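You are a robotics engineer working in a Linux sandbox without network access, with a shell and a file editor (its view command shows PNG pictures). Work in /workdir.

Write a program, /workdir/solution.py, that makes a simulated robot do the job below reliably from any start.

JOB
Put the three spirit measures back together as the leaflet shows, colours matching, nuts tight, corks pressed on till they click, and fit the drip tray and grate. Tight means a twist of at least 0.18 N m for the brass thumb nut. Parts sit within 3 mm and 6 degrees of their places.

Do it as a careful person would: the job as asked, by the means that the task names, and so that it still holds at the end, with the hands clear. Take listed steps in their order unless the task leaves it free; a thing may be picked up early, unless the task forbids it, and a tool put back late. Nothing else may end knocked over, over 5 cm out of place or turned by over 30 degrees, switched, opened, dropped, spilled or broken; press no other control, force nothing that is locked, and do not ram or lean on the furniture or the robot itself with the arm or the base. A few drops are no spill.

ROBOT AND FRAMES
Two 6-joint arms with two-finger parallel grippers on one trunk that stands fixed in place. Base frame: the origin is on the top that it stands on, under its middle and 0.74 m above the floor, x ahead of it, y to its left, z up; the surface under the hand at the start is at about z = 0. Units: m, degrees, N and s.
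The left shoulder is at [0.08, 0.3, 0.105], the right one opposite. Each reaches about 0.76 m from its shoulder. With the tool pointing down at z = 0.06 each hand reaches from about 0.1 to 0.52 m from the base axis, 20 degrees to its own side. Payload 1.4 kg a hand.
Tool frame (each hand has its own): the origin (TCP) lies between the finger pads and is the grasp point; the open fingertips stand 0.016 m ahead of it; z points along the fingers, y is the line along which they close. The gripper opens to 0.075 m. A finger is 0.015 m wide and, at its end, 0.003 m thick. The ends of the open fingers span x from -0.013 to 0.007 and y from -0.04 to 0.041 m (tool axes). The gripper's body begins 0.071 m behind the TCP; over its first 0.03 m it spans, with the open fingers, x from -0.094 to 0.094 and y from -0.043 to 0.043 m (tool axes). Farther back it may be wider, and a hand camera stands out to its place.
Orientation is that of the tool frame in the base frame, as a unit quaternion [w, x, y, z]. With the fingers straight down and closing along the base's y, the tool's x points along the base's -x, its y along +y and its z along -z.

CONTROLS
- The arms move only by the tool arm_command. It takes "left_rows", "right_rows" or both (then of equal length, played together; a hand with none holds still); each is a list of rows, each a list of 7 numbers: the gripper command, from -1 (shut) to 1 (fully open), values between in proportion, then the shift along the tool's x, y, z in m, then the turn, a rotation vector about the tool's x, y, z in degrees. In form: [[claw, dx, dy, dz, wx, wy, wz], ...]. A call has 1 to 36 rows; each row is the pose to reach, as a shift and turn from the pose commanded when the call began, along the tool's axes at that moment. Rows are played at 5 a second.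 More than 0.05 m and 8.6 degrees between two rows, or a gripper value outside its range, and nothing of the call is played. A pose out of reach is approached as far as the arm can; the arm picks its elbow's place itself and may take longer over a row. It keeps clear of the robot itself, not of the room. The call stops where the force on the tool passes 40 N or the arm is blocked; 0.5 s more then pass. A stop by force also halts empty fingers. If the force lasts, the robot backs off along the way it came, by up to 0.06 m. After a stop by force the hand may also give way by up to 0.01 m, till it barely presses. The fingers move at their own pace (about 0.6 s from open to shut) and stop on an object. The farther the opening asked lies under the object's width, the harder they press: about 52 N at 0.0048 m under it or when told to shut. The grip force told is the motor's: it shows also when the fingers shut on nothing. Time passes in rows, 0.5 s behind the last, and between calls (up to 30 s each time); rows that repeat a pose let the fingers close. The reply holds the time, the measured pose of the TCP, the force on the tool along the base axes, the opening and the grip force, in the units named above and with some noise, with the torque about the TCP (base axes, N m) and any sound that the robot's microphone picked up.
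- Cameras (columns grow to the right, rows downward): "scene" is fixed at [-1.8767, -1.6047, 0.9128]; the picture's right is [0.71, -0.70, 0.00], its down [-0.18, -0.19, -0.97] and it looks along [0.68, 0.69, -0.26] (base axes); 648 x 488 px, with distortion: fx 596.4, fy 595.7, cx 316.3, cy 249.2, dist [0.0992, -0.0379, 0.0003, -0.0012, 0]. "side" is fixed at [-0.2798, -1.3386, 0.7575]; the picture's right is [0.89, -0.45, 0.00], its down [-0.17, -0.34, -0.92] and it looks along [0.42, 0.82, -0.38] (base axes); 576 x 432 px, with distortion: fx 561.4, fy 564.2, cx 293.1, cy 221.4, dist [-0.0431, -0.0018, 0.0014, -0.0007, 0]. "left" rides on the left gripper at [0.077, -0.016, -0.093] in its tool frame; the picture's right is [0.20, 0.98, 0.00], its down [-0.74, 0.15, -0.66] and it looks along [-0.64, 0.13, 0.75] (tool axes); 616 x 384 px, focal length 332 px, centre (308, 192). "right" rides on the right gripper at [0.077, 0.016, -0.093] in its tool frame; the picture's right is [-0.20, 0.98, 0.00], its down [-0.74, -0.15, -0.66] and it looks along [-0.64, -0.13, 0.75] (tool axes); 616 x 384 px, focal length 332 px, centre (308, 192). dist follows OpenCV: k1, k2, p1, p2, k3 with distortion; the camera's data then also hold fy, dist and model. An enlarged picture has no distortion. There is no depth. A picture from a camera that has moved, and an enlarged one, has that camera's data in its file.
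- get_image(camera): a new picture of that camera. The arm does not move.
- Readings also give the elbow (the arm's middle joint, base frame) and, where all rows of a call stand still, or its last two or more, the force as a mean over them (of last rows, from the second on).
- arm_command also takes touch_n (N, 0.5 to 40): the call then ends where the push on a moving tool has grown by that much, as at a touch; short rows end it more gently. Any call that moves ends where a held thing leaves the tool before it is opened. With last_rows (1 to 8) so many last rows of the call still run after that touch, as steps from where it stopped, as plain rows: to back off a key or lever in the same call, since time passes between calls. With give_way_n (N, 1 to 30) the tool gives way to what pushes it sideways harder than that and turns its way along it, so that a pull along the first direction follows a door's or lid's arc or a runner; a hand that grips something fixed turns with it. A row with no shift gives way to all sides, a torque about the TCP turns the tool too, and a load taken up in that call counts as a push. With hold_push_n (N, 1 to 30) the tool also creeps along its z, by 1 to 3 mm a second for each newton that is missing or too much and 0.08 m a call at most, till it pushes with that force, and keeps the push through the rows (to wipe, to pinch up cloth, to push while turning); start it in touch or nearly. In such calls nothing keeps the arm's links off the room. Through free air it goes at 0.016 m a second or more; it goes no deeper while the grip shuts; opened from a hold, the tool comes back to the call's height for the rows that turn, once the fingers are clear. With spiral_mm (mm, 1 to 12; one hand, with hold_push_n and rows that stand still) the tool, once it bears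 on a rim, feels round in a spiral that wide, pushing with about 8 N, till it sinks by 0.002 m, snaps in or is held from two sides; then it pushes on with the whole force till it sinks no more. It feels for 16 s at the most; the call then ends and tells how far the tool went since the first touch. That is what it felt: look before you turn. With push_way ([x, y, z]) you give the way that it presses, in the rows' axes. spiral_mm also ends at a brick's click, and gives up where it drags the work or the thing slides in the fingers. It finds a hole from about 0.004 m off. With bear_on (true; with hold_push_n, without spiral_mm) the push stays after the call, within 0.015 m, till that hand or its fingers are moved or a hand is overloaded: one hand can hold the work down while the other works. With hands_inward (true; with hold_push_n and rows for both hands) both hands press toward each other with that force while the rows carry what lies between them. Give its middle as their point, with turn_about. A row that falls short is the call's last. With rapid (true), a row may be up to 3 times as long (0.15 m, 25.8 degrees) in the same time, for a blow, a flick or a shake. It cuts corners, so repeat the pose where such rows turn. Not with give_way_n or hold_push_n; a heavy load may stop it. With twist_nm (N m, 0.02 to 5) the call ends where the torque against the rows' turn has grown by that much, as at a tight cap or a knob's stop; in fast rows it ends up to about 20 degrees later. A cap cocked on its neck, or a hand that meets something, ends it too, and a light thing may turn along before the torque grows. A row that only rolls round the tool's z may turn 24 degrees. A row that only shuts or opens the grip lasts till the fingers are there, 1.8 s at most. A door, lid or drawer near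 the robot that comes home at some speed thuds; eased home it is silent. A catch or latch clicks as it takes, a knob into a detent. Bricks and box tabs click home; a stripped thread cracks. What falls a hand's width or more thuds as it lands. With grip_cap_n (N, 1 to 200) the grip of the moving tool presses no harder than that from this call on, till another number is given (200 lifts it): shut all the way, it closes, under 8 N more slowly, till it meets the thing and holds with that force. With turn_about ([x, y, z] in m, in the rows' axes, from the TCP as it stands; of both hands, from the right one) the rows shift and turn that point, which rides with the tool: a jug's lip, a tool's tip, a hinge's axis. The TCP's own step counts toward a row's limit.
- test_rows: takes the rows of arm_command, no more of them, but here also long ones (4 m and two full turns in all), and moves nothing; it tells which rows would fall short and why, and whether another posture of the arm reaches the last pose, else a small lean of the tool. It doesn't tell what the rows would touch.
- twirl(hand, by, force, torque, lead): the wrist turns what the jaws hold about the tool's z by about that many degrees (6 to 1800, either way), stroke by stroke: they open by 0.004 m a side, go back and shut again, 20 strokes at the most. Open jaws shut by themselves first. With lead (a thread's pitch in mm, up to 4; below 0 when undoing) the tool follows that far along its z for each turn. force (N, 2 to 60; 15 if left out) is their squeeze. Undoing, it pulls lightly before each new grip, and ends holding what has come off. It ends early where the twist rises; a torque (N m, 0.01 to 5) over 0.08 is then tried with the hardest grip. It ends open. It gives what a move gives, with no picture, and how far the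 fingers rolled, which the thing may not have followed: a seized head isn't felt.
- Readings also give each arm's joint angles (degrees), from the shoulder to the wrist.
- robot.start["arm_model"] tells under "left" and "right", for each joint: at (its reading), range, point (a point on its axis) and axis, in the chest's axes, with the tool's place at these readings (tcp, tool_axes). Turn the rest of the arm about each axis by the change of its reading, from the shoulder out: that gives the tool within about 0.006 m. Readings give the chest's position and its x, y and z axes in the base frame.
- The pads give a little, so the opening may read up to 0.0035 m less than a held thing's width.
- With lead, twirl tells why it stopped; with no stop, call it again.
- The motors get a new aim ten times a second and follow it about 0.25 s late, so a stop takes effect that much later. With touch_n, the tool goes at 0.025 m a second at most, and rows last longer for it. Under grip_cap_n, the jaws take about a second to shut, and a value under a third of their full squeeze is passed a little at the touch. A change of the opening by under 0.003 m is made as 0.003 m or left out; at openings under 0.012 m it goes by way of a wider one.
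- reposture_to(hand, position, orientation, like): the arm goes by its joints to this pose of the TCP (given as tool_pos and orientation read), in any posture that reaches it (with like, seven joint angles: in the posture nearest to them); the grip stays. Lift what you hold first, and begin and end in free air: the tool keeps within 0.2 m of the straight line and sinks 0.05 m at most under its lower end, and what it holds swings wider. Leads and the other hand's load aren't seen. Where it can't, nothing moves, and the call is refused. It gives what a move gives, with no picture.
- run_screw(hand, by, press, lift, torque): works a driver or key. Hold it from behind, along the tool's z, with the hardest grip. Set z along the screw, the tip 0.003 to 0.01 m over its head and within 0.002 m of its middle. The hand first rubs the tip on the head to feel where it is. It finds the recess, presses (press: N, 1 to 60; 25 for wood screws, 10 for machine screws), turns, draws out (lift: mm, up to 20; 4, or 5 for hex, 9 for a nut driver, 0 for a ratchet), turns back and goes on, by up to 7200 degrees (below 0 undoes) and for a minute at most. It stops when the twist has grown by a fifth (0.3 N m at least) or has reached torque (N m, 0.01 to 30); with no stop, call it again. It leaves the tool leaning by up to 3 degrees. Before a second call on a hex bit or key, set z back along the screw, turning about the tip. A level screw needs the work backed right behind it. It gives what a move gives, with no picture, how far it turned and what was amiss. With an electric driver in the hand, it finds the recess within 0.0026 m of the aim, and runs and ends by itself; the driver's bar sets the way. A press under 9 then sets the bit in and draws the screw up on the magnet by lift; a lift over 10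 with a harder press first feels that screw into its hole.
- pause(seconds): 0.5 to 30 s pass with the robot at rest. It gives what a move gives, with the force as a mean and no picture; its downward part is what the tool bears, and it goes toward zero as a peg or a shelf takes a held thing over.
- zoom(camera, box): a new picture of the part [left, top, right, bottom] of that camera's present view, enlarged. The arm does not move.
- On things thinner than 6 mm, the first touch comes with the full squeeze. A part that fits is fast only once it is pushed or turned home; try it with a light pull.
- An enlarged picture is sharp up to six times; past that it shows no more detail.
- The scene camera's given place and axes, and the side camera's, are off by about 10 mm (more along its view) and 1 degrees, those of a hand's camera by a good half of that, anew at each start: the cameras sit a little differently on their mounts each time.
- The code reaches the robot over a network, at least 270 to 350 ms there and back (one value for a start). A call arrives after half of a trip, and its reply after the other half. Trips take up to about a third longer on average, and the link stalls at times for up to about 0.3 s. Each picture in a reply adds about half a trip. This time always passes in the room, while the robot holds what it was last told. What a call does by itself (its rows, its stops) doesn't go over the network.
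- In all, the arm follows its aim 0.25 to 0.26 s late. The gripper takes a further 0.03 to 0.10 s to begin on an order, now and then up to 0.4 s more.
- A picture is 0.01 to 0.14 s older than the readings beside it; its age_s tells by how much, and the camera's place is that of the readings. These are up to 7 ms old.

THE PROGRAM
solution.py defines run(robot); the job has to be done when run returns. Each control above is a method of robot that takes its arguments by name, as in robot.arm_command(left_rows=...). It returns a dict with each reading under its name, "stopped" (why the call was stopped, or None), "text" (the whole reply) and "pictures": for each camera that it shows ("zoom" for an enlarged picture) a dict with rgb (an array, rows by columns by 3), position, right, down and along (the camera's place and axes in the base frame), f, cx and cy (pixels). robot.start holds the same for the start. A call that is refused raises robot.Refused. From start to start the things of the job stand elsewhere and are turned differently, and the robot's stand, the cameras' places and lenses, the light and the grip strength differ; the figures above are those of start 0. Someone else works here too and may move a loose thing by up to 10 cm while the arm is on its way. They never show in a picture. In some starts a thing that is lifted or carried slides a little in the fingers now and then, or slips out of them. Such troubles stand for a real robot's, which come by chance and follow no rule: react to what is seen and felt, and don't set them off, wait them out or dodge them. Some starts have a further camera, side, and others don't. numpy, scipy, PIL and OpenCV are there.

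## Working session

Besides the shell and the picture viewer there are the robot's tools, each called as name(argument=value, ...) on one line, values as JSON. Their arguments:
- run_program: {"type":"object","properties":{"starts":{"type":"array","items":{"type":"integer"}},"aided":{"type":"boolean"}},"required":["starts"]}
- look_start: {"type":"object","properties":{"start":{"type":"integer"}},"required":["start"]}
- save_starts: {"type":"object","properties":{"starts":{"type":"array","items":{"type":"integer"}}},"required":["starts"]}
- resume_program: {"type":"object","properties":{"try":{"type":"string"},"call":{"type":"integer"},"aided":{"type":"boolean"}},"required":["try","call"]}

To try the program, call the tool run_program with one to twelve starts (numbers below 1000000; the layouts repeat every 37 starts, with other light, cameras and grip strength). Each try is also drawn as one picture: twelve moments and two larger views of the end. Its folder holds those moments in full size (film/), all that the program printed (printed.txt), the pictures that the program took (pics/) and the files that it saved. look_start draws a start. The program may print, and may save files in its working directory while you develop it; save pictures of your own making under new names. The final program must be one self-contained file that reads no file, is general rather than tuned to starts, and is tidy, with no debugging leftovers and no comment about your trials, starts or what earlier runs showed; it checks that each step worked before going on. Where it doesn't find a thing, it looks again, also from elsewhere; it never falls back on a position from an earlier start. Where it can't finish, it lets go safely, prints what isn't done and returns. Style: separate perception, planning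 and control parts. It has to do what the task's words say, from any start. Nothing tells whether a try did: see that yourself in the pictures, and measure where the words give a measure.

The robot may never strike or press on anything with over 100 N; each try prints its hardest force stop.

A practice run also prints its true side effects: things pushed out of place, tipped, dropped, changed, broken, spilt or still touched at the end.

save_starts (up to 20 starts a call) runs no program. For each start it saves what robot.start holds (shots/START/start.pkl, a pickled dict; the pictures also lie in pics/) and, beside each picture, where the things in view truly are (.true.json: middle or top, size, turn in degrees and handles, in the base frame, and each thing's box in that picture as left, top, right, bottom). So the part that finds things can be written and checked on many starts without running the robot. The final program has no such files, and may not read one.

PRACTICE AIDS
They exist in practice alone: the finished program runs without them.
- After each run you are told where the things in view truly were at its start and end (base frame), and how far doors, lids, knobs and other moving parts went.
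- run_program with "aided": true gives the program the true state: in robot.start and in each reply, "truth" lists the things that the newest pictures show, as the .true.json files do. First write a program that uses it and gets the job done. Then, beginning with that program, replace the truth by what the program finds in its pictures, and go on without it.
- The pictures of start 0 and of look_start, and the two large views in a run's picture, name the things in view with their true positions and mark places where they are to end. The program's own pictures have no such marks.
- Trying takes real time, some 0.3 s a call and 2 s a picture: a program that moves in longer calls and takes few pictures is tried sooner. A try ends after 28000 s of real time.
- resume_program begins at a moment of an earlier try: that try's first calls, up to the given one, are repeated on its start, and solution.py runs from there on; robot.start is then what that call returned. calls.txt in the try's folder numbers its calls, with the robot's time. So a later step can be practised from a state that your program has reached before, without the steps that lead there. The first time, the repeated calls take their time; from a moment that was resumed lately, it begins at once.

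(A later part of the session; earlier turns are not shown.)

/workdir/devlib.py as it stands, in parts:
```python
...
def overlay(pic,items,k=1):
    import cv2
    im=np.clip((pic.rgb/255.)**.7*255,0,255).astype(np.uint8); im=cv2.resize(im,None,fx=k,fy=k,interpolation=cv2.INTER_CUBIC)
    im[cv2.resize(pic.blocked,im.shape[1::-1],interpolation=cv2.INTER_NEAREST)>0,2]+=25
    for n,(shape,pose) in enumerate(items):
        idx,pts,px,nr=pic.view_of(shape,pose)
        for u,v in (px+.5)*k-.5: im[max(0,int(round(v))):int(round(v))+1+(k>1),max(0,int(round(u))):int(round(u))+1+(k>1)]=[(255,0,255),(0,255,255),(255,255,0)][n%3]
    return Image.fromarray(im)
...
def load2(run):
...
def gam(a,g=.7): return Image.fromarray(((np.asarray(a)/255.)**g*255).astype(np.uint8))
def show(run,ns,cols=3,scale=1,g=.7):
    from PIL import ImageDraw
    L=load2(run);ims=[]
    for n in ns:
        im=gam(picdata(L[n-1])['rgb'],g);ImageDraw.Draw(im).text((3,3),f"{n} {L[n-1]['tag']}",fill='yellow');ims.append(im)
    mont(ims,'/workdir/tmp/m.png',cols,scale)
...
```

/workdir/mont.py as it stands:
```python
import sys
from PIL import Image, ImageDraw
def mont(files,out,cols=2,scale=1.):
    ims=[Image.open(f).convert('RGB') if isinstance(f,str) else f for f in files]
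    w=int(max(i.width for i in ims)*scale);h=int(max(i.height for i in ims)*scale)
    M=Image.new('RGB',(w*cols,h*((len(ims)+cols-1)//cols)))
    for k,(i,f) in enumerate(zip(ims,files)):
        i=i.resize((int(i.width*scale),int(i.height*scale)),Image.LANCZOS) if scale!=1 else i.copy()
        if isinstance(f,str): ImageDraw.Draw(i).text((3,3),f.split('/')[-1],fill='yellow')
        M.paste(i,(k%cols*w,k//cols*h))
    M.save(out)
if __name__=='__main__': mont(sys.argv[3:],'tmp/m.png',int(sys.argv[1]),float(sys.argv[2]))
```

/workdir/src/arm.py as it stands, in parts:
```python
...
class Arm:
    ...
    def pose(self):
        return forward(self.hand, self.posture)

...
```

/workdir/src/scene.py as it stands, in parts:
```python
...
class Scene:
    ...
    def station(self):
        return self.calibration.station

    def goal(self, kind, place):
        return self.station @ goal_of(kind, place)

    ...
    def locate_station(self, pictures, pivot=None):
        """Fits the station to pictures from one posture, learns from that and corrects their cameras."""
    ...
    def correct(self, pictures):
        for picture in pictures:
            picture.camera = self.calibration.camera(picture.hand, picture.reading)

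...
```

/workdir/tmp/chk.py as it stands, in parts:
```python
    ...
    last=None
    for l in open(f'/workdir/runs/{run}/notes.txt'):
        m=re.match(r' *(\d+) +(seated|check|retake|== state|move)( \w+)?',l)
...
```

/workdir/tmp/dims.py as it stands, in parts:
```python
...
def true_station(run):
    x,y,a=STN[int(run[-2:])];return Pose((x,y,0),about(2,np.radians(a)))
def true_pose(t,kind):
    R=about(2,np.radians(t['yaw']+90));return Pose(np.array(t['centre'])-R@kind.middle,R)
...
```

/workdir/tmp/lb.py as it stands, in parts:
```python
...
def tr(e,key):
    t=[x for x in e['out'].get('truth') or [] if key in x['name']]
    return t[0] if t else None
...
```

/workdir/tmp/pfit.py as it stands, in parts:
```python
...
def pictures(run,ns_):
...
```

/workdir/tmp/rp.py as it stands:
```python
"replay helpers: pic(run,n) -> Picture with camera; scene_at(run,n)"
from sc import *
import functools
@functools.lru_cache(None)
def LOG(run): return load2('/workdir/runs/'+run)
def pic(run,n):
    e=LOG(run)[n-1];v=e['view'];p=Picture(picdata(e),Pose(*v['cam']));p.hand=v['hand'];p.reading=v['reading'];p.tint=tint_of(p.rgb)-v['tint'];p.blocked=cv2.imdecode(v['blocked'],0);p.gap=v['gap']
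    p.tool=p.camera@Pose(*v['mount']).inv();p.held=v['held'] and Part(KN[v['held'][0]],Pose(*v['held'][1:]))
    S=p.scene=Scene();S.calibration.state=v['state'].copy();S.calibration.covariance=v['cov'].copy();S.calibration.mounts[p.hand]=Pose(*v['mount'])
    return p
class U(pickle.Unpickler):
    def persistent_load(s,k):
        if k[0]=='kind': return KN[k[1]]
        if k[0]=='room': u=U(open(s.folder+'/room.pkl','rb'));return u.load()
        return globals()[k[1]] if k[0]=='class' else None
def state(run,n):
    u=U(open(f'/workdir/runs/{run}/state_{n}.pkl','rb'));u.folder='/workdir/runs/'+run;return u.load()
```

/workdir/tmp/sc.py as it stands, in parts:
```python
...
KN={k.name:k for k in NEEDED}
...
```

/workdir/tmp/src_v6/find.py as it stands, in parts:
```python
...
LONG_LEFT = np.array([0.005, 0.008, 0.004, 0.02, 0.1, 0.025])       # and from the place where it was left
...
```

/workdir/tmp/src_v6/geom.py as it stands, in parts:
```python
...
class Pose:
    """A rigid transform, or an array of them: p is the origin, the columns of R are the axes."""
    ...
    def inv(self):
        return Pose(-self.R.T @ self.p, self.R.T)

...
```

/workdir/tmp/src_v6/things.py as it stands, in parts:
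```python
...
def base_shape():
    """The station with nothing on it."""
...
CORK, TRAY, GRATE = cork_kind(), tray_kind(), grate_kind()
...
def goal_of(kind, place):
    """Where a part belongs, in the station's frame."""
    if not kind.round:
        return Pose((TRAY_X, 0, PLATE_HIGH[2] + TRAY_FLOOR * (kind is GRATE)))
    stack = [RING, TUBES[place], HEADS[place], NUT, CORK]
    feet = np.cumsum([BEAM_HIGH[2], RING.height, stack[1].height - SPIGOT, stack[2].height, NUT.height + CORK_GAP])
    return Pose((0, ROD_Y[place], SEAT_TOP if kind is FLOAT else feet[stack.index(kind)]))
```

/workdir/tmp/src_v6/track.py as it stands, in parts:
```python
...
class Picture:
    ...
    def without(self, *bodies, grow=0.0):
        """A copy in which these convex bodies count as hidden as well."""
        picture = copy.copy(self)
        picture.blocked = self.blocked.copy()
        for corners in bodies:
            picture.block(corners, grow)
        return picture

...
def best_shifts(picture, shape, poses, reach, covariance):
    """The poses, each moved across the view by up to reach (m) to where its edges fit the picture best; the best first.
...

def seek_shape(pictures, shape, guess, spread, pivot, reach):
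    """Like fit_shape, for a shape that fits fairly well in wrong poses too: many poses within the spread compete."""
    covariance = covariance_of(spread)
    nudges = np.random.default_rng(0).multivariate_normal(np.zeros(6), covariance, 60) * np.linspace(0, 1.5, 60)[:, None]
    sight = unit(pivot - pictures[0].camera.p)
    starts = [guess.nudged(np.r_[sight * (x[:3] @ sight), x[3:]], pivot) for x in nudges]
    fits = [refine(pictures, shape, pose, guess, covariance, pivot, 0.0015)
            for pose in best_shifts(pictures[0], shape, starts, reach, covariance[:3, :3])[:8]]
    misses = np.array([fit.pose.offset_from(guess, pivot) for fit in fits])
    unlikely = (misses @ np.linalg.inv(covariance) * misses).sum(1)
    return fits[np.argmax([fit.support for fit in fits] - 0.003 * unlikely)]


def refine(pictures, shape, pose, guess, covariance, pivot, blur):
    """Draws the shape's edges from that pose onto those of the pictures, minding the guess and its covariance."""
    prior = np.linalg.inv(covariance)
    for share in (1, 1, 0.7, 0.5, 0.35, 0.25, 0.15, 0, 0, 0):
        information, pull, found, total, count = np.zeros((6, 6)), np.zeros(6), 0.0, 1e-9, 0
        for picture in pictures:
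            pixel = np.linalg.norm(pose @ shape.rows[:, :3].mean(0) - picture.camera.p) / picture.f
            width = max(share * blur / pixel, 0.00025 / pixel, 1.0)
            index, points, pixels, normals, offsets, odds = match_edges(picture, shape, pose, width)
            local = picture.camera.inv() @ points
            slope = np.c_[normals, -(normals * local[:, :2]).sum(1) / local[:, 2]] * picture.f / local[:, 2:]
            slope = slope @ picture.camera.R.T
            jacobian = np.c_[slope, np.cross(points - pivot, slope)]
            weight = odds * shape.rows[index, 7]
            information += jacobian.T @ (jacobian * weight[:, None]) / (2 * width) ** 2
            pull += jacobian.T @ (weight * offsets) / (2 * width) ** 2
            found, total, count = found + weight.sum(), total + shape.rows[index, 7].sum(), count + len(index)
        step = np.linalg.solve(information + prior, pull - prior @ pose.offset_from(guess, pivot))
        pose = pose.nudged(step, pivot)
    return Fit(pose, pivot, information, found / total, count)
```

```bash
cd /workdir; sed -n '/^def show/,/^def /p' devlib.py; python3 -c "
from devlib import *
L=load2('runs/031_start47')
for e in L[138:152]:
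    t=[t for t in e['out'].get('truth',[]) if 'grate' in t['name']]
    print(e['n'],e['name'],e['out']['time_s'],e['out']['right_tool_pos'],e['out']['right_finger_gap'],t and {k:t[0][k] for k in t[0] if k not in('name','box')})
" | cut -c1-300
```

```text
def show(run,ns,cols=3,scale=1,g=.7):
    from PIL import ImageDraw
    L=load2(run);ims=[]
    for n in ns:
        im=gam(picdata(L[n-1])['rgb'],g);ImageDraw.Draw(im).text((3,3),f"{n} {L[n-1]['tag']}",fill='yellow');ims.append(im)
    mont(ims,'/workdir/tmp/m.png',cols,scale)
def libs(names='head geom track things calib find scene coll plan arm look work'):
139 arm_command 277.0 [0.4426, -0.3746, 0.0334] 0.0189 {'centre': [0.461, -0.337, 0.013], 'size': [0.211, 0.046, 0.026], 'yaw': -116.0, 'tilt': 0, 'foot_top_z': [0.0, 0.026]}
140 arm_command 278.3 [0.4428, -0.3746, 0.0335] 0.0032 {'centre': [0.461, -0.337, 0.013], 'size': [0.211, 0.046, 0.026], 'yaw': -116.0, 'tilt': 0, 'foot_top_z': [0.0, 0.026]}
141 arm_command 280.0 [0.4403, -0.3745, 0.0798] 0.0032 {'centre': [0.458, -0.337, 0.059], 'size': [0.211, 0.046, 0.026], 'yaw': -116.0, 'tilt': 0, 'foot_top_z': [0.045, 0.072]}Traceback (most recent call last):
  File "<string>", line 6, in <module>
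    print(e['n'],e['name'],e['out']['time_s'],e['out']['right_tool_pos'],e['out']['right_finger_gap'],t and {k:t[0][k] for k in t[0] if k not in('name','box')})
                           ~~~~~~~~^^^^^^^^^^
KeyError: 'time_s'
```

```bash
cd /workdir; sed -n 1,260p src/find.py
```

```text
# ---------------------------------------------------------------- perception: finding things on the table
# A tint is log(red / green) and log(blue / green); pictures carry it as the difference from the table's.

GREY = np.array([0.17, 0.11])
HUES = {'red': (-19, 15), 'orange': (-49, -19), 'tan': (-67, -49), 'yellow': (-105, -67),
        'green': (-165, -125), 'blue': (105, 155)}
BAND_TINTS = {'red': unit([1.1, 0.0]), 'green': unit([-0.56, -0.42]), 'yellow': unit([0.37, -0.97])}
OPAQUE = [RING, FLOAT, NUT, CORK, *HEADS.values()]
RESTING = np.array([0.01, 0.01, 0.004, 0.015, 0.015, 0.25])      # how far a part may lie from where it was spotted
LONG_RESTING = np.array([0.008, 0.012, 0.004, 0.012, 0.03, 0.04])   # the same for a long part, along its own axes
LONG_LEFT = np.array([0.005, 0.008, 0.004, 0.02, 0.1, 0.025])       # and from the place where it was left


def tint_of(rgb):
    tone = np.log(cv2.GaussianBlur(np.asarray(rgb, np.float32), (0, 0), 1.0) + 5)
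    return tone[..., 0:3:2] - tone[..., 1:2]


def table_tint(rgb):
    """The commonest greenish tint of a picture."""
    tints, middle = tint_of(rgb).reshape(-1, 2), np.array([-0.14, -0.12], np.float32)
    for radius in (0.12, 0.09, 0.06):
        middle = np.median(tints[np.linalg.norm(tints - middle, axis=1) < radius], axis=0)
    return middle


def bare_mask(picture):
    return (np.linalg.norm(picture.tint, axis=2) < 0.085) & (picture.blocked == 0)


def has_colour(tints, colour):
    red, blue = np.moveaxis(tints - GREY, -1, 0)
    hue, (low, high) = np.degrees(np.arctan2(blue, red)), HUES[colour]
    return (hue > low) & (hue <= high) & (np.hypot(red, blue) > (0.33 if colour == 'green' else 0.2))


def disc(radius):
    return cv2.getStructuringElement(cv2.MORPH_ELLIPSE, (2 * radius + 1, 2 * radius + 1))


class Part:
    """A part as it was seen; the larger 'trust', the better the sighting; 'sure' after a close look."""

    def __init__(self, kind, pose, trust=1.0):
        self.kind, self.pose, self.trust, self.sure = kind, pose, trust, False

    @property
    def middle(self):
        return self.pose @ self.kind.middle

    @property
    def length(self):
        """The direction of a long part; zero for a round one."""
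        return self.pose.R[:, 1] * (not self.kind.round)

    @property
    def upright(self):
        return abs(self.pose.R[2, 2]) > 0.7

    def at_rest(self):
        """The same part in the nearest way of resting on a level top."""
        rest = max(self.kind.rests, key=lambda rest: -abs(rest.R[2, 2] - self.pose.R[2, 2]))
        if self.kind.round:
            yaw = 0.0 if self.upright else heading_of(self.pose.R[:, 2])
        else:
            yaw = heading_of(self.pose.R[:, 0])
        R = about(2, yaw) @ rest.R
        return Part(self.kind, Pose(self.middle - R @ self.kind.middle, R), self.trust)


def relatives(kind):
    """The kinds that this one may be mistaken for from afar."""
    if kind in TUBES.values():
        return list(TUBES.values())
    return [other for other in OPAQUE + [TRAY, GRATE] if other.colour == kind.colour]


def within_reach(point):
    return 0.06 < min(np.linalg.norm((point - base)[:2]) for base in ARM_BASE.values()) < 0.72


def turned_about(pose, pivot, degrees):
    return [pose.nudged(np.r_[0, 0, 0, 0, 0, np.radians(turn)], pivot) for turn in degrees]


def resting(rest, point, yaw=0.0):
    return Pose((point[0], point[1], 0), about(2, yaw)) @ rest


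def resting_at(picture, pixel, kind, rest, yaw=0.0):
    """The pose of a part on the table whose middle shows at that pixel."""
    return resting(rest, picture.on_level(pixel, (rest @ kind.middle)[2]), yaw)


def ways_to_rest(kind, step=np.pi / 6):
    """Each rest with the yaws that look different."""
    lying = [(rest, np.arange(0, 2 * np.pi, step) if abs(rest.R[2, 2]) < 0.5 else [0.0]) for rest in kind.rests]
    return [(rest, yaw) for rest, yaws in lying for yaw in yaws]


def tints_at(picture, points):
    """The tints at those of the points that show."""
    pixels = picture.project(points)
    return picture.sample(picture.tint, pixels[None])[0][picture.shows(pixels)]


def band_share(picture, kind, pose):
    """From 0 to 1: how clearly the near side of a tube shows bands of its colour in their places."""
    around = heading_of(pose.inv() @ picture.camera.p) + np.linspace(-1.0, 1.0, 11)
    ring = np.c_[np.cos(around), np.sin(around), 0 * around] * kind.half_size[0]
    shares = []
    for z in (np.mean(BAND), kind.height - np.mean(BAND)):
        band, below, above = (tints_at(picture, pose @ (ring + (z + dz) * UP)) for dz in (0, -0.008, 0.008))
        if min(len(band), len(below), len(above)) > 2:
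            contrast = np.median(band, axis=0) - np.median(np.vstack([below, above]), axis=0)
            shares.append(np.clip((3 * contrast @ BAND_TINTS[kind.colour] - 2 * np.linalg.norm(contrast)) / 0.06, 0, 1))
    return np.mean(shares) if shares else 0.0


def colour_share(picture, kind, pose):
    """From 0 to 1: how much of an opaque part shows its colour."""
    tints = tints_at(picture, pose @ (kind.middle + (kind.hull - kind.middle) * (0.8, 0.8, 0.5)))
    return min(1.0, has_colour(tints, kind.colour).mean() / 0.6) if len(tints) else 0.0


def outline_mask(picture, kind, pose, grow=0.0):
    """The pixels that a part covers, when it is grown on all sides."""
    pixels = picture.project(pose @ (kind.hull + grow * unit(kind.hull - kind.middle) + grow * np.sign(kind.hull) * (not kind.round)))
    mask = np.zeros_like(picture.blocked)
    cv2.fillConvexPoly(mask, cv2.convexHull(pixels.clip(-2e4, 2e4).round().astype(np.int32)), 1)
    return (mask > 0) & (picture.blocked == 0)


def lies_free(picture, kind, pose):
    """From 0 to 1: whether there is table round the part, and whether that shows through it if it is a tube."""
    inside, off_table = outline_mask(picture, kind, pose), np.linalg.norm(picture.tint, axis=2)
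    rim = outline_mask(picture, kind, pose, 0.012) & ~outline_mask(picture, kind, pose, 0.004)
    if not inside.any() or not rim.any():
        return 0.0
    clear = np.mean(off_table[inside] < 0.1)
    return np.clip(min(np.mean(off_table[rim] < 0.085) - 0.5, clear - 0.2 if kind in TUBES.values() else 0.7 - clear) / 0.3, 0, 1)


def likeness(picture, kind, fit):
    """From 0 to 1: how well the fitted part agrees with the picture in edges and in colour."""
    if fit.count < 12:
        return 0.0
    if not kind.round:
        return fit.support
    return fit.support * (0.5 + 0.5 * (band_share if kind in TUBES.values() else colour_share)(picture, kind, fit.pose))


def fit_part(picture, kind, pose, reach, spread=RESTING, turns=(0,), others=()):
    """The part near that pose; it is sought in one picture and then fitted to the others as well."""
    middle = pose @ kind.middle
    fit = fit_shape([picture, *others], kind.shape, pose, spread, middle, reach, turned_about(pose, middle, turns), 0.0012)
    return Part(kind, fit.pose, likeness(picture, kind, fit))


def seek_long(pictures, kind, pose, spread, reach=0.025):
    """The long part near that pose; it is sought in the first picture and then fitted to them all."""
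    axes = np.kron(np.eye(2), pose.R)
    fit = seek_shape(pictures, kind.shape, pose, axes @ covariance_of(spread) @ axes.T, pose @ kind.middle, reach)
    lengthwise = fit.pose.R[:, 1]
    ends_shown = min(1.0, 0.0007 ** 2 * lengthwise @ fit.information[:3, :3] @ lengthwise)
    return Part(kind, fit.pose, likeness(pictures[0], kind, fit) * ends_shown)


def identify(picture, part, kinds):
    """Of those kinds, the one that explains a close picture of a spotted part best, with its pose."""
    def attempts(kind, rest):
        if not kind.round:
            return [seek_long([picture], kind, part.pose, LONG_RESTING)]
        lying = abs(rest.R[2, 2]) < 0.5
        return [fit_part(picture, kind, resting(rest, part.middle, yaw), 0.02 + kind.height / 4, turns=range(-40, 41, 10) if lying else (0,))
                for yaw in np.arange(4 if lying else 1) * np.pi / 2]

    options = [option for kind in kinds for option in attempts(kind, kind.rests[kind is CORK])]
    if max(option.trust for option in options) < 0.72:
        options += [option for kind in kinds for rest in kind.rests if rest is not kind.rests[kind is CORK]
                    for option in attempts(kind, rest)]
    return max(options, key=lambda option: option.trust).at_rest()


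def seek_over(picture, kind, goal, highest):
    """The round part that has been left at its goal, or hangs over it, up to so high and perhaps askew."""
    options = []
    for height in np.arange(0, highest, 0.012):
        level = goal.raised(height)
        middle = level @ kind.middle
        askew = [level.nudged(np.r_[0, 0, 0, tilt * np.cos(way), tilt * np.sin(way), 0], middle)
                 for tilt in (0.2, 0.4) for way in np.arange(8) * np.pi / 4]
        for starts in ([level], askew):
            fit = fit_shape([picture], kind.shape, level, [0.003, 0.003, 0.01, 0.2, 0.2, 0.05], middle, 0.008, starts, 0.0012)
            options.append(Part(kind, fit.pose, likeness(picture, kind, fit)))
    return max(options, key=lambda part: part.trust)


def opaque_parts(picture):
    """The coloured parts that lie free in the picture, told apart by hue and outline."""
    bare, found = bare_mask(picture), []
    for colour in HUES:
        mask = cv2.morphologyEx(has_colour(picture.tint, colour).astype(np.uint8), cv2.MORPH_OPEN, disc(1))
        for contour in cv2.findContours(mask, cv2.RETR_EXTERNAL, cv2.CHAIN_APPROX_NONE)[0]:
            outline = cv2.convexHull(contour)[:, 0].astype(np.float32)
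            moments = cv2.moments(outline)
            if moments['m00'] < 40:
                continue
            pixel = np.array([moments['m10'], moments['m01']]) / moments['m00']
            outward = unit(contour[:, 0] - pixel)
            around = contour[:, 0] + 5 * outward
            if picture.ray(pixel)[2] > -0.3 or picture.shows(around).mean() < 0.8:
                continue
            if picture.sample(bare.astype(np.uint8), around[None]).mean() < 0.4:
                continue
            options = []
            for kind in (kind for kind in OPAQUE if kind.colour == colour):
                for rest, yaw in ways_to_rest(kind):
                    pose = resting_at(picture, pixel, kind, rest, yaw)
                    model = cv2.convexHull(picture.project(pose @ kind.hull).astype(np.float32))
                    shared = cv2.intersectConvexConvex(outline, model)[0]
                    overlap = shared / (moments['m00'] + cv2.contourArea(model) - shared)
                    usual = rest is kind.rests[kind is CORK]
                    options.append(Part(kind, pose, overlap - 0.08 * (not usual)))
            found.append(max(options, key=lambda part: part.trust))
    return [part for part in found if part.trust > 0.62 and within_reach(part.middle)]


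def tube_parts(picture, kinds, toppled):
    """The tubes of those kinds in the picture: fine lines on the table that fit a tube's outline and bands."""
    detail = np.linalg.norm(cv2.GaussianBlur(picture.tone, (0, 0), 0.6) - cv2.GaussianBlur(picture.tone, (0, 0), 2.5), axis=2)
    solid = ((np.linalg.norm(picture.tint, axis=2) > 0.1) | (picture.blocked > 0)).astype(np.uint8)
    free = cv2.dilate(cv2.morphologyEx(solid, cv2.MORPH_OPEN, disc(4)), disc(5)) == 0
    if not free.any():
        return []
    size = 0.012 * picture.f / picture.camera.p[2]
    lines = cv2.GaussianBlur(np.minimum(detail - np.median(detail[free]), 0.04) * free, (0, 0), size)
    v, u = np.nonzero((lines == cv2.dilate(lines, disc(int(size)))) & (lines > 0.004))
    found = []
    for pixel in np.c_[u, v][np.argsort(-lines[v, u])][:8]:
        if picture.ray(pixel)[2] < -0.4 and within_reach(picture.on_level(pixel, 0.03)):
            options = [fit_part(picture, kind, resting_at(picture, pixel, kind, Pose()), 0.025) for kind in kinds]
            options += [fit_part(picture, kind, resting_at(picture, pixel, kind, kind.rests[1], yaw), 0.03, turns=range(-25, 26, 10))
                        for kind in kinds if toppled for yaw in np.arange(3) * np.pi / 3]
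            found.append(max(options, key=lambda part: part.trust))
            found[-1].trust *= lies_free(picture, found[-1].kind, found[-1].pose)
    return [part for part in found if part.trust > 0.2]


class Ground:
    """The table from above, put together from pictures: where it was seen bare, and where only covered."""

    def __init__(self, frame, low, high, step):
        self.frame, self.low, self.step = frame, np.array(low), step
        x, y = np.meshgrid(np.arange(low[0], high[0], step), np.arange(low[1], high[1], step), indexing='ij')
        self.points = frame @ np.stack([x, y, 0 * x], axis=-1)
        self.bare, self.grey = np.zeros((2,) + x.shape, bool)
```

```bash
cd /workdir; sed -n 261,370p src/find.py; python3 -c "
from devlib import *
L=load2('runs/031_start47')
ns=[]
for e in L[142:202]:
    if e.get('pics'):
        t=[t for t in e['out'].get('truth',[]) if 'grate' in t['name']]
        if t: ns.append(e['n']);tt=t[0]
print(ns,tt)
show('runs/031_start47',ns[:4],2)
" | cut -c1-400
```

```text
    def take_in(self, pictures):
        for picture in pictures:
            pixels = picture.project(self.points)
            shown, tint = picture.shows(pixels), picture.sample(picture.tint, pixels)
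            self.bare |= shown & (np.linalg.norm(tint, axis=2) < 0.085)
            self.grey |= shown & (np.linalg.norm(tint - GREY, axis=2) < 0.14)
        self.grey &= ~self.bare

    def cells(self, points):
        index = np.round(((self.frame.inv() @ points)[..., :2] - self.low) / self.step).astype(int)
        return tuple(np.moveaxis(np.clip(index, 0, np.subtract(self.bare.shape, 1)), -1, 0))

    def near(self, point, radius):
        return np.linalg.norm(self.points[..., :2] - point[:2], axis=2) < radius

    def slabs(self, half_size, count):
        """The likeliest poses of a grey rectangle that has bare table round it, the best first."""
        margin = int((np.hypot(*half_size) + 0.03) / self.step)
        x, y = np.mgrid[-margin:margin + 1, -margin:margin + 1] * self.step
        grey, bare = self.grey.astype(np.float32), self.bare.astype(np.float32)
        yaws, scores = np.radians(np.arange(0, 180, 4)), []
        for yaw in yaws:
            out = np.maximum(np.abs(x * np.cos(yaw) + y * np.sin(yaw)) - half_size[0],
                             np.abs(y * np.cos(yaw) - x * np.sin(yaw)) - half_size[1])
            inside, rim = ((mask / mask.sum()).astype(np.float32) for mask in (out < -0.006, (out > 0.004) & (out < 0.022)))
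            scores.append(np.minimum(cv2.filter2D(grey - bare, -1, inside), cv2.filter2D(bare - grey, -1, rim) + 0.15))
        best, poses = np.max(scores, axis=0), []
        for base in ARM_BASE.values():
            best[self.near(base, 0.09)] = -1
        while len(poses) < count and best.max() > 0.3:
            cell = np.unravel_index(best.argmax(), best.shape)
            poses.append(Pose(self.points[cell], about(2, yaws[np.argmax([score[cell] for score in scores])])))
            best[self.near(self.points[cell], 0.1)] = -1
        return poses


def clearest(pictures, points, count):
    """The pictures that show the points best."""
    def merit(picture):
        return picture.shows(picture.project(points)).mean() - 0.5 * np.linalg.norm(picture.camera.p - points.mean(0))
    return sorted(pictures, key=merit, reverse=True)[:count]


def ground_of(pictures):
    ground = Ground(Pose(), (-0.3, -0.85), (0.85, 0.85), 0.005)
    ground.take_in(pictures)
    return ground


def find_station(pictures):
    """How well the station fits one hand's pictures, and its pose in them."""
    middle, half = np.add(PLATE_LOW, PLATE_HIGH) / 2 * (1, 1, 0), np.subtract(PLATE_HIGH, PLATE_LOW)[:2] / 2
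    shape, found = base_shape(), [(0.0, None)]
    for slab in ground_of(pictures).slabs(half, 2):
        for pose in turned_about(slab @ Pose(-middle), slab.p, (0, 180)):
            for picture in clearest(pictures, pose @ shape.rows[::20, :3], 2):
                fit = fit_shape([picture], shape, pose, [0.03, 0.03, 0.02, 0.06, 0.06, 0.3], reach=0.04, blur=0.006,
                                starts=turned_about(pose, slab.p, range(-20, 21, 4)))
                found.append((fit.support * min(1, fit.count / 400), fit.pose))
    return max(found, key=lambda pair: pair[0])


def long_parts(pictures):
    """The tray and the grate, as far as the pictures show them."""
    found = []
    for slab in ground_of(pictures).slabs((0.025, 0.108), 4):
        for picture in clearest(pictures, slab @ (TRAY.cells * (1.3, 1.1, 1)), 2):
            part = max((fit_part(picture, kind, slab, 0.02, turns=range(-8, 9, 2)) for kind in (TRAY, GRATE)),
                       key=lambda part: part.trust)
            shown = picture.shows(picture.project(part.pose @ part.kind.cells)).mean()
            part.trust *= shown * lies_free(picture, part.kind, part.pose)
            found.append(part)
    return [part for part in found if part.trust > 0.45]


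class Room:
    """What stands on and behind the table besides the job's things, as a field of distances.

    Whatever hides the table is taken to rise steeply from its front edge; behind the table stands the wall."""

    STEP, STEEPNESS, LOW_THING = 0.01, 3.3, 0.03

    def __init__(self, station):
        self.ground = Ground(station, (-0.9, -1.1), (0.7, 1.2), self.STEP)
        self.known, self.height, self.field = np.zeros_like(self.ground.bare), None, None
        self.known[self.ground.cells(station @ np.mgrid[-0.1:0.09:0.02, -0.14:0.15:0.02, 0:1].reshape(3, -1).T)] = True

    def take_in(self, pictures, parts):
        ground = self.ground
        ground.take_in(pictures)
        for part in parts:
            self.known[ground.cells(part.pose @ part.kind.cells)] = True
        clear = ndimage.binary_opening(ground.bare, disc(1)) | ndimage.binary_dilation(self.known, disc(3))
        for point in (np.zeros(3), *ARM_BASE.values()):
            clear |= ground.near(point, 0.13)
        row = np.arange(len(clear))[:, None]
        last_clear = np.maximum.accumulate(np.where(clear, row, -1), axis=0)
        height = np.where(last_clear < 0, 0, (row - last_clear) * self.STEP * self.STEEPNESS)
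        self.height = np.maximum(ndimage.grey_opening(height, size=(1, 6)), height.clip(None, self.LOW_THING))
        back = last_clear[-1]
        self.height[int(np.median(back[back > np.percentile(back, 90) - 8])):] = 1
        free = (np.arange(70) + 0.5) * self.STEP > self.height[..., None]
        self.field = ((ndimage.distance_transform_edt(free) - 0.7) * self.STEP).astype(np.float32)

    def distance(self, points):
        cells = (self.ground.frame.inv() @ points - (*self.ground.low, self.STEP / 2)) / self.STEP
        return ndimage.map_coordinates(self.field, cells.T, order=1, mode='nearest')
[146, 149, 152, 156, 158, 160, 162, 166, 168, 170, 172, 175, 177, 179, 181, 183, 185, 187, 190, 192, 194, 196, 198, 200, 202] {'name': 'steel drip grate', 'centre': [0.481, -0.365, 0.023], 'size': [0.211, 0.046, 0.026], 'yaw': 70.0, 'tilt': 90, 'foot_top_z': [0.0, 0.046]}
```

View /workdir/tmp/m.png

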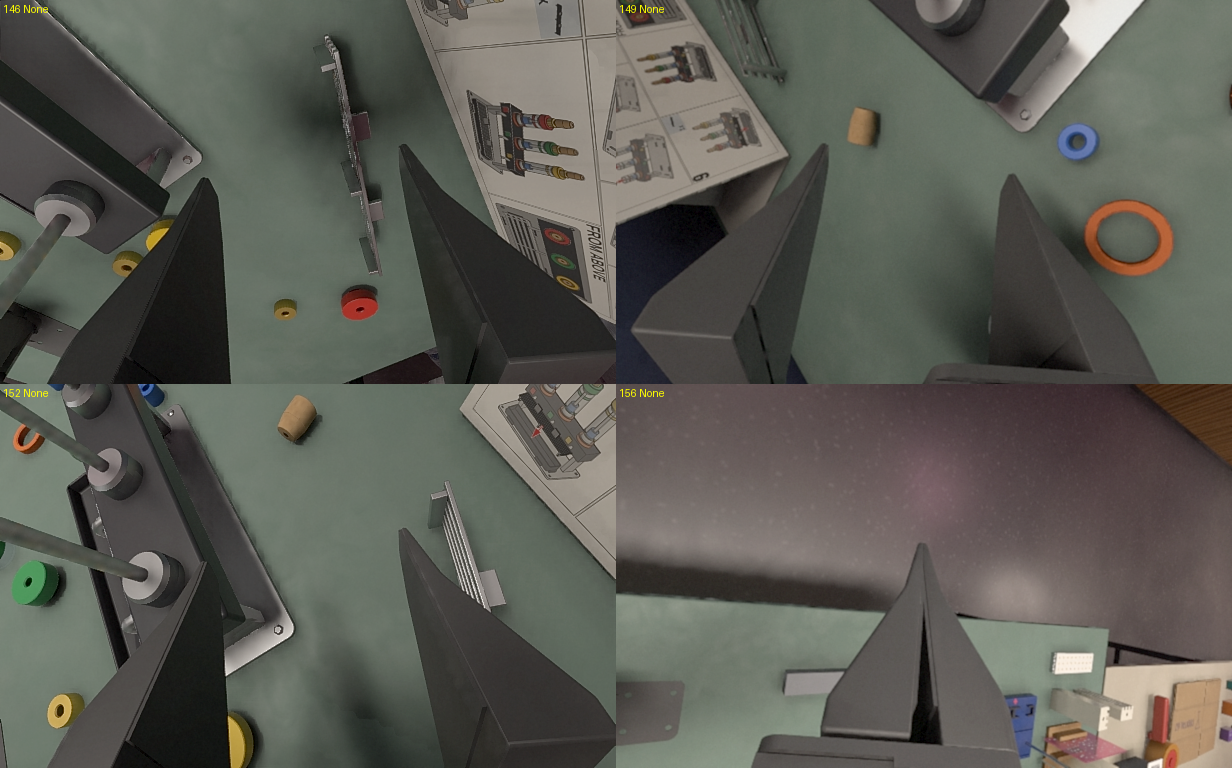

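```bash
cd /workdir; python3 -c "
from devlib import *
for run,h,n,nm in (('031_start47','right',143,'grate'),('031_start45','left',80,'tray')):
  L=load2('runs/'+run)
  for e in L[n-3:n+2]:
    t=[t for t in e['out'].get('truth',[]) if nm in t['name']]
    o=e['out']
    print(e['n'],e['name'],o.get('time_s'),o.get(h+'_tool_pos'),o.get(h+'_finger_gap'),o.get(h+'_grip_force'),len(e['args'].get(h+'_rows',[])),t and {k:t[0][k] for k in t[0] if k not in('name','box','size')})
" | cut -c1-300; ls runs | tr '\n' ' '; grep -c "left the tool" runs/*/notes.txt | grep -v ":0"
```

```text
141 arm_command 280.0 [0.4403, -0.3745, 0.0798] 0.0032 49.9 4 {'centre': [0.458, -0.337, 0.059], 'yaw': -116.0, 'tilt': 0, 'foot_top_z': [0.045, 0.072]}
142 zoom None None None None 0 {'centre': [0.459, -0.337, 0.059], 'yaw': -116.0, 'tilt': 0, 'foot_top_z': [0.045, 0.072]}
143 arm_command 284.3 [0.4332, -0.3441, 0.3599] 0.0 38.3 36 {'centre': [0.481, -0.365, 0.023], 'yaw': 70.0, 'tilt': 90, 'foot_top_z': [0.0, 0.046]}
144 arm_command 286.6 [0.4783, -0.2666, 0.1517] 0.0 38.6 7 {'centre': [0.481, -0.365, 0.023], 'yaw': 70.0, 'tilt': 90, 'foot_top_z': [0.0, 0.046]}
145 arm_command 288.1 [0.4785, -0.2661, 0.1518] 0.0749 0.1 1 {'centre': [0.481, -0.365, 0.023], 'yaw': 70.0, 'tilt': 90, 'foot_top_z': [0.0, 0.046]}
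78 arm_command 176.8 [0.3964, 0.2715, 0.0684] 0.0022 53.1 4 {'centre': [0.344, 0.214, 0.056], 'yaw': -113.0, 'tilt': 0, 'foot_top_z': [0.048, 0.065]}
79 zoom None None None None 0 {'centre': [0.344, 0.214, 0.056], 'yaw': -113.0, 'tilt': 0, 'foot_top_z': [0.048, 0.065]}
80 arm_command 179.4 [0.4056, 0.2128, 0.1511] 0.0 39.7 30 {'centre': [0.362, 0.201, 0.009], 'yaw': -116.0, 'tilt': 0, 'foot_top_z': [0.0, 0.017]}
81 arm_command 181.5 [0.3016, 0.134, 0.1296] 0.0 39.2 6 {'centre': [0.362, 0.201, 0.009], 'yaw': -116.0, 'tilt': 0, 'foot_top_z': [0.0, 0.017]}
82 arm_command 183.0 [0.3008, 0.1327, 0.1297] 0.0751 0.0 1 {'centre': [0.362, 0.201, 0.009], 'yaw': -116.0, 'tilt': 0, 'foot_top_z': [0.0, 0.017]}
002_start1 003_start0 004_start0 005_start0 006_start0 006_start5 007_start16 007_start3 007_start7 007_start8 008_start0 008_start37 009_start0 009_start37 009_start74 010_start0 011_start0 011_start38 011_start39 011_start40 011_start41 011_start42 011_start44 011_start46 012_start0 013_start0 014_start0 015_start0 016_start0 017_start0 018_start0 019_start0 020_start0 021_start0 022_start0 023_start37 023_start38 023_start39 023_start40 023_start41 023_start42 023_start44 023_start46 024_start0 025_start0 026_start0 027_start39 027_start40 027_start41 027_start45 027_start47 027_start48 028_start39 028_start40 028_start41 028_start45 028_start47 028_start48 028_start49 028_start50 029_start47 030_start47 031_start40 031_start41 031_start44 031_start45 031_start47 031_start48 031_start49 031_start50 runs/031_start45/notes.txt:2
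runs/031_start47/notes.txt:2
```

```bash
cd /workdir; sed -n '/== state tray/,/retake/p' runs/031_start44/notes.txt | grep -v "station\|view" | cut -c1-190 | sed 's/  */ /g'; grep -B3 -A3 TROUBLE runs/031_start41/notes.txt runs/031_start50/notes.txt | cut -c1-260
```

```text
 131 == state tray front t=260 cpu=49
 135 inspect grate -> grate [ 0.387 -0.089 0.01 ] [0. 0. 1.] 0.76
 135 move grate right cost 2.5 lean 15.0 None
 138 take grate right [ 1.1 -1.8 1.4] 0.71
 144 gripped 0.0032 57.1 [-1.3 -1.5 -2.1]
 146 held grate [ 1.5 -1.7 -3.5] [ 0.1 1. -0.4] 0.56 153 gap 0.0032
 146 bring 2.0
 148 held grate [ 2. -2. -2.3] [ 0.3 1.4 -0.3] 0.59 157 gap 0.0032
 150 held grate [ 1.1 -1.8 -2.6] [0.2 1.6 0. ] 0.64 156 gap 0.0032
 155 under [-0.5 -0.9 -2.7]
 157 held grate [ 1.4 -1.8 -2.6] [ 0.4 1. -0.2] 0.59 154 gap 0.0032
 162 enter 14.2 [ 0.2 0.1 -2.9] [-0.318 0.111 -0.08 ]
 163 down 7.2 at 10.8 [-0.772 -0.039] [1.4 5.8 3.5]
 164 stirred 10.0 [-0.5 3. ] [-1.5 -2.4 0.8]
 166 held grate [ 1.7 -1.7 -2.7] [ 0.5 3.2 -0.3] 0.62 158 gap 0.0032
 172 enter 4.2 [0.5 1.9 4.1] [ 0.739 -0.196 0.061]
 174 landed 8.4 [0.221, 0.105, 0.036] y-89 t3 [0.022, 0.05]
 175 seg [-1. -1. 1. 1. 0. 0. 2. 1.] [-0.5 0.4 13.5 -1.1 -5.7 0.2] [0.221, 0.104, 0.036] y-89 t3 [0.022, 0.051]
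 176 seg [-1. 0.4 1. 1. 0. 3.5 2. 1. ] [-1. 16.7 5.3 0.4 -6. 0.2] [0.224, 0.12, 0.026] y-89 t4 [0.009, 0.044]
 177 seg [-1. 0.4 1. 0. 0. 3.5 3. 0. ] [-0.6 15.8 7.4 3.1 -6. 0.2] [0.223, 0.12, 0.028] y-89 t5 [0.009, 0.047]
 178 seg [-1. 0. 1. 0. 0. 0. 3. 0.] [ 0.3 8. 4.3 1.7 -6. 0.1] [0.223, 0.113, 0.026] y-89 t4 [0.009, 0.043]
 179 seg [0.3 0. 1. 0. 7. 0. 3. 0.6] [-8. 8.4 4.6 1.7 -5.2 0.5] [0.221, 0.113, 0.026] y-90 t5 [0.009, 0.043]
 180 seg [ 0.3 0. 0.8 0. 7. 0. 3. -0.1] [-7.5 8.4 4.3 1.7 -4.5 -0.1] [0.221, 0.113, 0.026] y-90 t5 [0.01, 0.043]
 181 seg [0.3 0. 0. 0. 7. 0. 5. 0.6] [-5.5 8.6 1.4 1.2 0.4 0.7] [0.222, 0.113, 0.024] y-90 t1 [0.009, 0.039]
 182 seg [ 0.3 0. 0. 0. 7. 0. 5. -0.1] [-5.1 8.8 2. 1.5 0.7 -0.2] [0.222, 0.113, 0.024] y-90 t1 [0.009, 0.039]
 183 seg [0. 0. 0. 0. 0. 0. 5. 0.] [ 0.4 8.2 2.1 1.6 -0. 0.1] [0.223, 0.113, 0.024] y-90 t1 [0.009, 0.04]
 184 seg [0. 0. 0. 0. 0. 0. 0. 0.] [ 1.5 8.4 5.4 1.7 -0.1 -0.1] [0.223, 0.113, 0.027] y-90 t1 [0.011, 0.042]
 185 held grate [ 1.8 -2. -2.8] [0.6 4.3 0.1] 0.66 159 gap 0.0032
 185 seated [ 2.2 10.4 3.9] [10.5 5.4 0.8]
 199 check grate front [13.7 5.7 5.5] [-0.5 13.7 3.1] 0.72
 204 check grate front [13.7 7.3 6.1] [-1. 13.8 3.8] 0.72
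 204 retake grate right 4.0 30.0
runs/031_start41/notes.txt- 153 check tray front [ 0.944 -0.095  0.503] [ 0.72   0.497 -0.499] 0.59
runs/031_start41/notes.txt- 153 == state tray front t=291 cpu=52
runs/031_start41/notes.txt- 154   # left hand out of reach, approached as far as the arm can: row 17 (row 17: joint 4 at its end (1 is at the shoulder); short by 0.011 m and 4.0 degrees)
runs/031_start41/notes.txt: 154 TROUBLE the left arm was held up: out of reach
runs/031_start41/notes.txt- 158 inspect grate -> grate [ 0.446 -0.105  0.009] [0. 0. 1.] 0.79
runs/031_start41/notes.txt- 158 move grate right cost 2.83 lean 30.0 None
runs/031_start41/notes.txt- 161 take grate right [-3.5 -1.   0.7] 0.64
--
runs/031_start50/notes.txt- 124   station left doubt [2.1 2.9 2. ] shift [-2.3 -1.3  2.2  0.  -0.2 -0.2] 0.63 531
runs/031_start50/notes.txt- 124 check tray front [1.2 4.8 3.6] [1.4 0.7 1.8] 0.45
runs/031_start50/notes.txt- 125   # left hand out of reach, approached as far as the arm can: row 18 (row 18: the arm can't take that pose from this posture; short by 0.005 m and 3.0 degrees)
runs/031_start50/notes.txt: 125 TROUBLE the left arm was held up: out of reach
runs/031_start50/notes.txt- 125 view left 0.6 1.9
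runs/031_start50/notes.txt- 129   station left doubt [2.4 3.  1.8] shift [-1.9 -1.1  0.8 -0.   0.  -0.5] 0.63 615
runs/031_start50/notes.txt- 129 view left -0.4 4.7
```

```bash
cd /workdir/tmp; cat sets.py; cat ev.py | cut -c1-260; cat sc.py | cut -c1-200
```

```text
from rp import *
from dims import true_station,true_pose,tr
import re
out=[]
for run in ['028_start%d'%s for s in (39,41,45,47,48,49,50,40)]:
    L=LOG(run);ST=true_station(run);seen=set()
    for n,e in enumerate(L[:-2],1):
        if e['name']=='get_image' and all(L[n+k]['name']=='zoom' for k in (0,1)) and not e['view']['held']:
            t,g=tr(e,'tray'),tr(e,'grate')
            if not t: continue
            T=ST.inv()@true_pose(t,TRAY);G=g and ST.inv()@true_pose(g,GRATE)
            if G and np.linalg.norm(G.p-goal_of(GRATE,'front').p)>.04: G=None
            if np.linalg.norm(T.p-goal_of(TRAY,'front').p)>.04: continue
            ps=[pic(run,n+k) for k in range(3)];S=ps[0].scene;goal=S.goal(TRAY,'front')
            S.locate_station([p.without(goal@TRAY.hull,grow=.001) for p in ps],goal.p);S.correct(ps)
            cam=S.station.inv()@ps[0].camera
            out.append(dict(run=run,n=n,cam=(cam.p,cam.R),T=(T.p,T.R),G=G and (G.p,G.R),t=t,g=g if G else None))
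print(len(out));pickle.dump(out,open('sets.pkl','wb'))
for o in out: print(o['run'][-2:],o['n'],o['cam'][0].round(2),o['t']['tilt'],o['t']['foot_top_z'],o['g'] and o['g']['foot_top_z'],end=' | ')
from rp import *
import rp,multiprocessing as mp
D=[o for o in pickle.load(open('sets.pkl','rb')) if o['cam'][0][2]<.25]
PAIRS=[(a,b) for a,b in zip(D,D[1:]) if a['run']==b['run'] and b['n']-a['n']<=5]
NS=base_shape.__globals__
def tray2(top=.017,draft=.0015,inset=.0024,floor=.004,x=.02715,y=.11,bead=.001):
    s=Shape();s.box((-x+draft,-y+draft,bead),(x-draft,y-draft,floor),weight=0)
    for d in (1,-1):
        s.box((d*(x-bead)-bead-SLACK,-y,top/2),(d*(x-bead)+bead+SLACK,y,top-bead),weight=0)
        s.box((-x,d*(y-bead)-bead-SLACK,top/2),(x,d*(y-bead)+bead+SLACK,top-bead),weight=0)
        for ins,z,r,w in ((bead,top-bead,bead,1),(draft,0,0,1),(inset,floor,0,.5)):
            s.line((d*(x-ins),-.104,z),(d*(x-ins),.104,z),r,.003,w)
            s.line((-.021,d*(y-ins),z),(.021,d*(y-ins),z),r,.002,w*1.5)
    return s
def one(i):
    a,b=PAIRS[i];kind=GRATE if b['G'] else TRAY;pics=[]
    for o in (b,a):
        ps=[pic(o['run'],o['n']+k) for k in range(3)];S=ps[0].scene;goal=S.goal(TRAY,'front')
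        S.locate_station([p.without(goal@TRAY.hull,grow=.001) for p in ps],goal.p);S.correct(ps)
        for p in ps:p.camera=S.station.inv()@p.camera
        pics+=ps
    part=seek_long(pics,kind,goal_of(kind,'front'),LONG_LEFT,.03);T=Pose(*(b['G'] or b['T']));t=b['g'] or b['t']
    z=(part.pose@kind.hull)[:,2]
    return kind is GRATE,b['run'][-2:],b['n'],(part.middle-T@kind.middle)*1000,(z.max()-t['foot_top_z'][1])*1000,part.trust,t['foot_top_z'][1]
def evaluate(tag,which=None,verbose=False):
    ids=[i for i,(a,b) in enumerate(PAIRS) if (which is None or bool(b['G'])==which) and b['t']['foot_top_z'][0]<.007 and (not b['g'] or b['g']['foot_top_z'][1]<.045)]
    if which is False: ids=[i for i in ids if PAIRS[i][1]['t']['tilt']<3][::2]
    with mp.Pool(2) as P: R=P.map(one,ids)
    E=np.array([np.r_[r[3],r[4],r[5]] for r in R]);print(tag,len(R),'mean',E.mean(0).round(2),'sd',E.std(0).round(2),'max',np.abs(E).max(0).round(1),flush=True)
    if verbose:
        for r in R: print('  ',r[1],r[2],r[3].round(1),round(r[4],1),round(r[5],2),r[6])
if __name__=='__main__':
    cv2.setNumThreads(1)
    evaluate('old',False)
    TRAY.shape=tray2();evaluate('new',False,True)
    evaluate('grate',True,True)
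import sys;sys.path.insert(0,'/workdir');sys.path.insert(0,'/workdir/tmp')
from devlib import *
globals().update(libs())
KN={k.name:k for k in NEEDED}
def scenes():
    for run,d in pickle.load(open('/workdir/tmp/scenes.pkl','rb')).items():
        S=Scene();S.calibration.state[:3]=d['station'];S.loose=[Part(KN[n],Pose(p,R),t) for n,p,R,t in d['loose'] if t>.23]
        R=S.room=Room.__new__(Room);R.field=d['field'];R.height=d['height'];R.ground=Ground.__new__(Ground);R.ground.__dict__.update(d['ground']);R.ground.frame=Pose(*d['frame'])
        W=Fitter.__new__(Fitter);W.scene=S
        yield run[-7:],S,W
```

```bash
cd /workdir/tmp; cat > ev2.py <<'EOF'
from rp import *
from dims import true_station,true_pose,tr
import multiprocessing as mp,re,os
NS=base_shape.__globals__
def cases(runs):
    out=[]
    for run in runs:
        L=LOG(run);ST=true_station(run)
        for l in open(f'/workdir/runs/{run}/notes.txt'):
            m=re.match(r' *(\d+) check (tray|grate)',l)
            if not m: continue
            n=int(m[1]);ns=[k for k in range(n,n-20,-1) if L[k-1]['name']=='get_image'][:2];t=tr(L[n-1],m[2]);T=ST.inv()@true_pose(t,KN[m[2]]);cams=[]
            for k in ns:
                ps=[pic(run,k+j) for j in range(3)];S=ps[0].scene;goal=S.goal(TRAY,'front')
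                S.locate_station([p.without(goal@TRAY.hull,grow=.001) for p in ps],goal.p);S.correct(ps)
                c=S.station.inv()@ps[0].camera;cams.append((k,c.p,c.R))
            out.append((run,n,m[2],cams,(T.p,T.R),t))
    return out
if not os.path.exists('c31.pkl'): pickle.dump(cases(['031_start%d'%s for s in (40,41,44,45,47,48,49,50)]),open('c31.pkl','wb'))
C=pickle.load(open('c31.pkl','rb'))
def pics_of(c):
    out=[]
    for k,p,R in c[3]:
        for j in range(3): q=pic(c[0],k+j);q.camera=Pose(p,R);out.append(q)
    return out
def one(i):
    c=C[i];kind=KN[c[2]];part=NS['seek_long'](pics_of(c),kind,goal_of(kind,'front'),LONG_LEFT,.03);T=Pose(*c[4])
    return c[0][-2:],c[1],(part.middle-T@kind.middle)*1000,((part.pose@kind.hull)[:,2].max()-c[5]['foot_top_z'][1])*1000,part.trust,c[5]['foot_top_z'][1]
def evaluate(tag,name,verbose=False):
    with mp.Pool(2) as P: R=P.map(one,[i for i,c in enumerate(C) if c[2]==name])
    E=np.array([np.r_[r[2],r[3],r[4]] for r in R if r[5]<(.0225 if name=='tray' else .036)]);print(tag,len(E),'mean',E.mean(0).round(2),'sd',E.std(0).round(2),'max',np.abs(E).max(0).round(1),flush=True)
    if verbose:
        for r in R: print('  ',r[0],r[1],r[2].round(1),round(r[3],1),round(r[4],2),r[5])
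cv2.setNumThreads(1)
if __name__=='__main__':
    evaluate('old','grate')
    src=open('/workdir/src/track.py').read();src=src[src.index('def seek_shape'):src.index('def refine')]
    exec(src.replace("for pose in best_shifts(pictures[0], shape, starts, reach, covariance[:3, :3])[:8]]","for pose in [guess] + best_shifts(pictures[0], shape, starts, reach, covariance[:3, :3])[:8]]"),NS)
    evaluate('guess','grate',True)
EOF
time python3 ev2.py
```

```text
old 11 mean [-1.35  0.28  1.11  2.48  0.69] sd [0.79 0.32 1.24 2.09 0.03] max [2.3 0.8 2.9 5.2 0.8]
guess 11 mean [-1.35  0.29  1.11  2.48  0.69] sd [0.79 0.33 1.24 2.09 0.03] max [2.3 0.8 2.9 5.2 0.8]
   40 234 [-1.6  0.5  2.2] 4.9 0.7 0.035
   40 287 [-1.5  0.6  2.2] 4.9 0.71 0.035
   41 224 [-1.6  0.1  1.7] 2.5 0.66 0.035
   41 229 [-1.8 -0.2  2.9] 5.2 0.65 0.035
   41 277 [-2.3  0.6  1.2] 2.6 0.68 0.035
   41 282 [-2.1  0.4  2.4] 4.8 0.65 0.035
   44 199 [ 1.1  0.7 -2.6] -4.1 0.72 0.044
   44 204 [ 0.4  0.7 -1.5] -1.9 0.73 0.044
   44 264 [ 1.3  0.9 -4.8] -5.6 0.54 0.049
   44 269 [ 2.1  0.6 -4. ] -8.6 0.61 0.049
   44 318 [-0.6  0.8 -0.6] 0.2 0.76 0.035
   45 236 [-0.7  0.4 -0.1] 0.2 0.67 0.035
   48 188 [-2.2 -0.1  0.7] 1.0 0.69 0.035
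   49 189 [-0.2 -0.1  0.6] 1.8 0.69 0.035
   50 253 [-0.3 -0.6 -0.5] -0.3 0.69 0.039
   50 258 [-2.5 -0.8  3.4] 4.7 0.61 0.039
   50 307 [-0.   0.2 -1. ] -0.8 0.73 0.035
real	1m10.703s
user	2m10.897s
sys	0m1.764s
```

```bash
cd /workdir/tmp; sed -n '/^def overlay/,/^def /p' ../devlib.py; cat > v1.py <<'EOF'
from ev2 import *
c=[c for c in C if c[0][-2:]==sys.argv[1] and c[1]==int(sys.argv[2])][0];ps=pics_of(c);ims=[]
for p in (ps[0],ps[1],ps[3],ps[5]):
    ims.append(overlay(p,[(GRATE.shape,Pose(*c[4]))]) if len(sys.argv)>3 else gam(p.rgb,.6))
mont(ims,'/workdir/tmp/m.png',2,1.3)
EOF
python3 v1.py 40 234
```

```text
def overlay(pic,items,k=1):
    import cv2
    im=np.clip((pic.rgb/255.)**.7*255,0,255).astype(np.uint8); im=cv2.resize(im,None,fx=k,fy=k,interpolation=cv2.INTER_CUBIC)
    im[cv2.resize(pic.blocked,im.shape[1::-1],interpolation=cv2.INTER_NEAREST)>0,2]+=25
    for n,(shape,pose) in enumerate(items):
        idx,pts,px,nr=pic.view_of(shape,pose)
        for u,v in (px+.5)*k-.5: im[max(0,int(round(v))):int(round(v))+1+(k>1),max(0,int(round(u))):int(round(u))+1+(k>1)]=[(255,0,255),(0,255,255),(255,255,0)][n%3]
    return Image.fromarray(im)
def loadlog(run):
```

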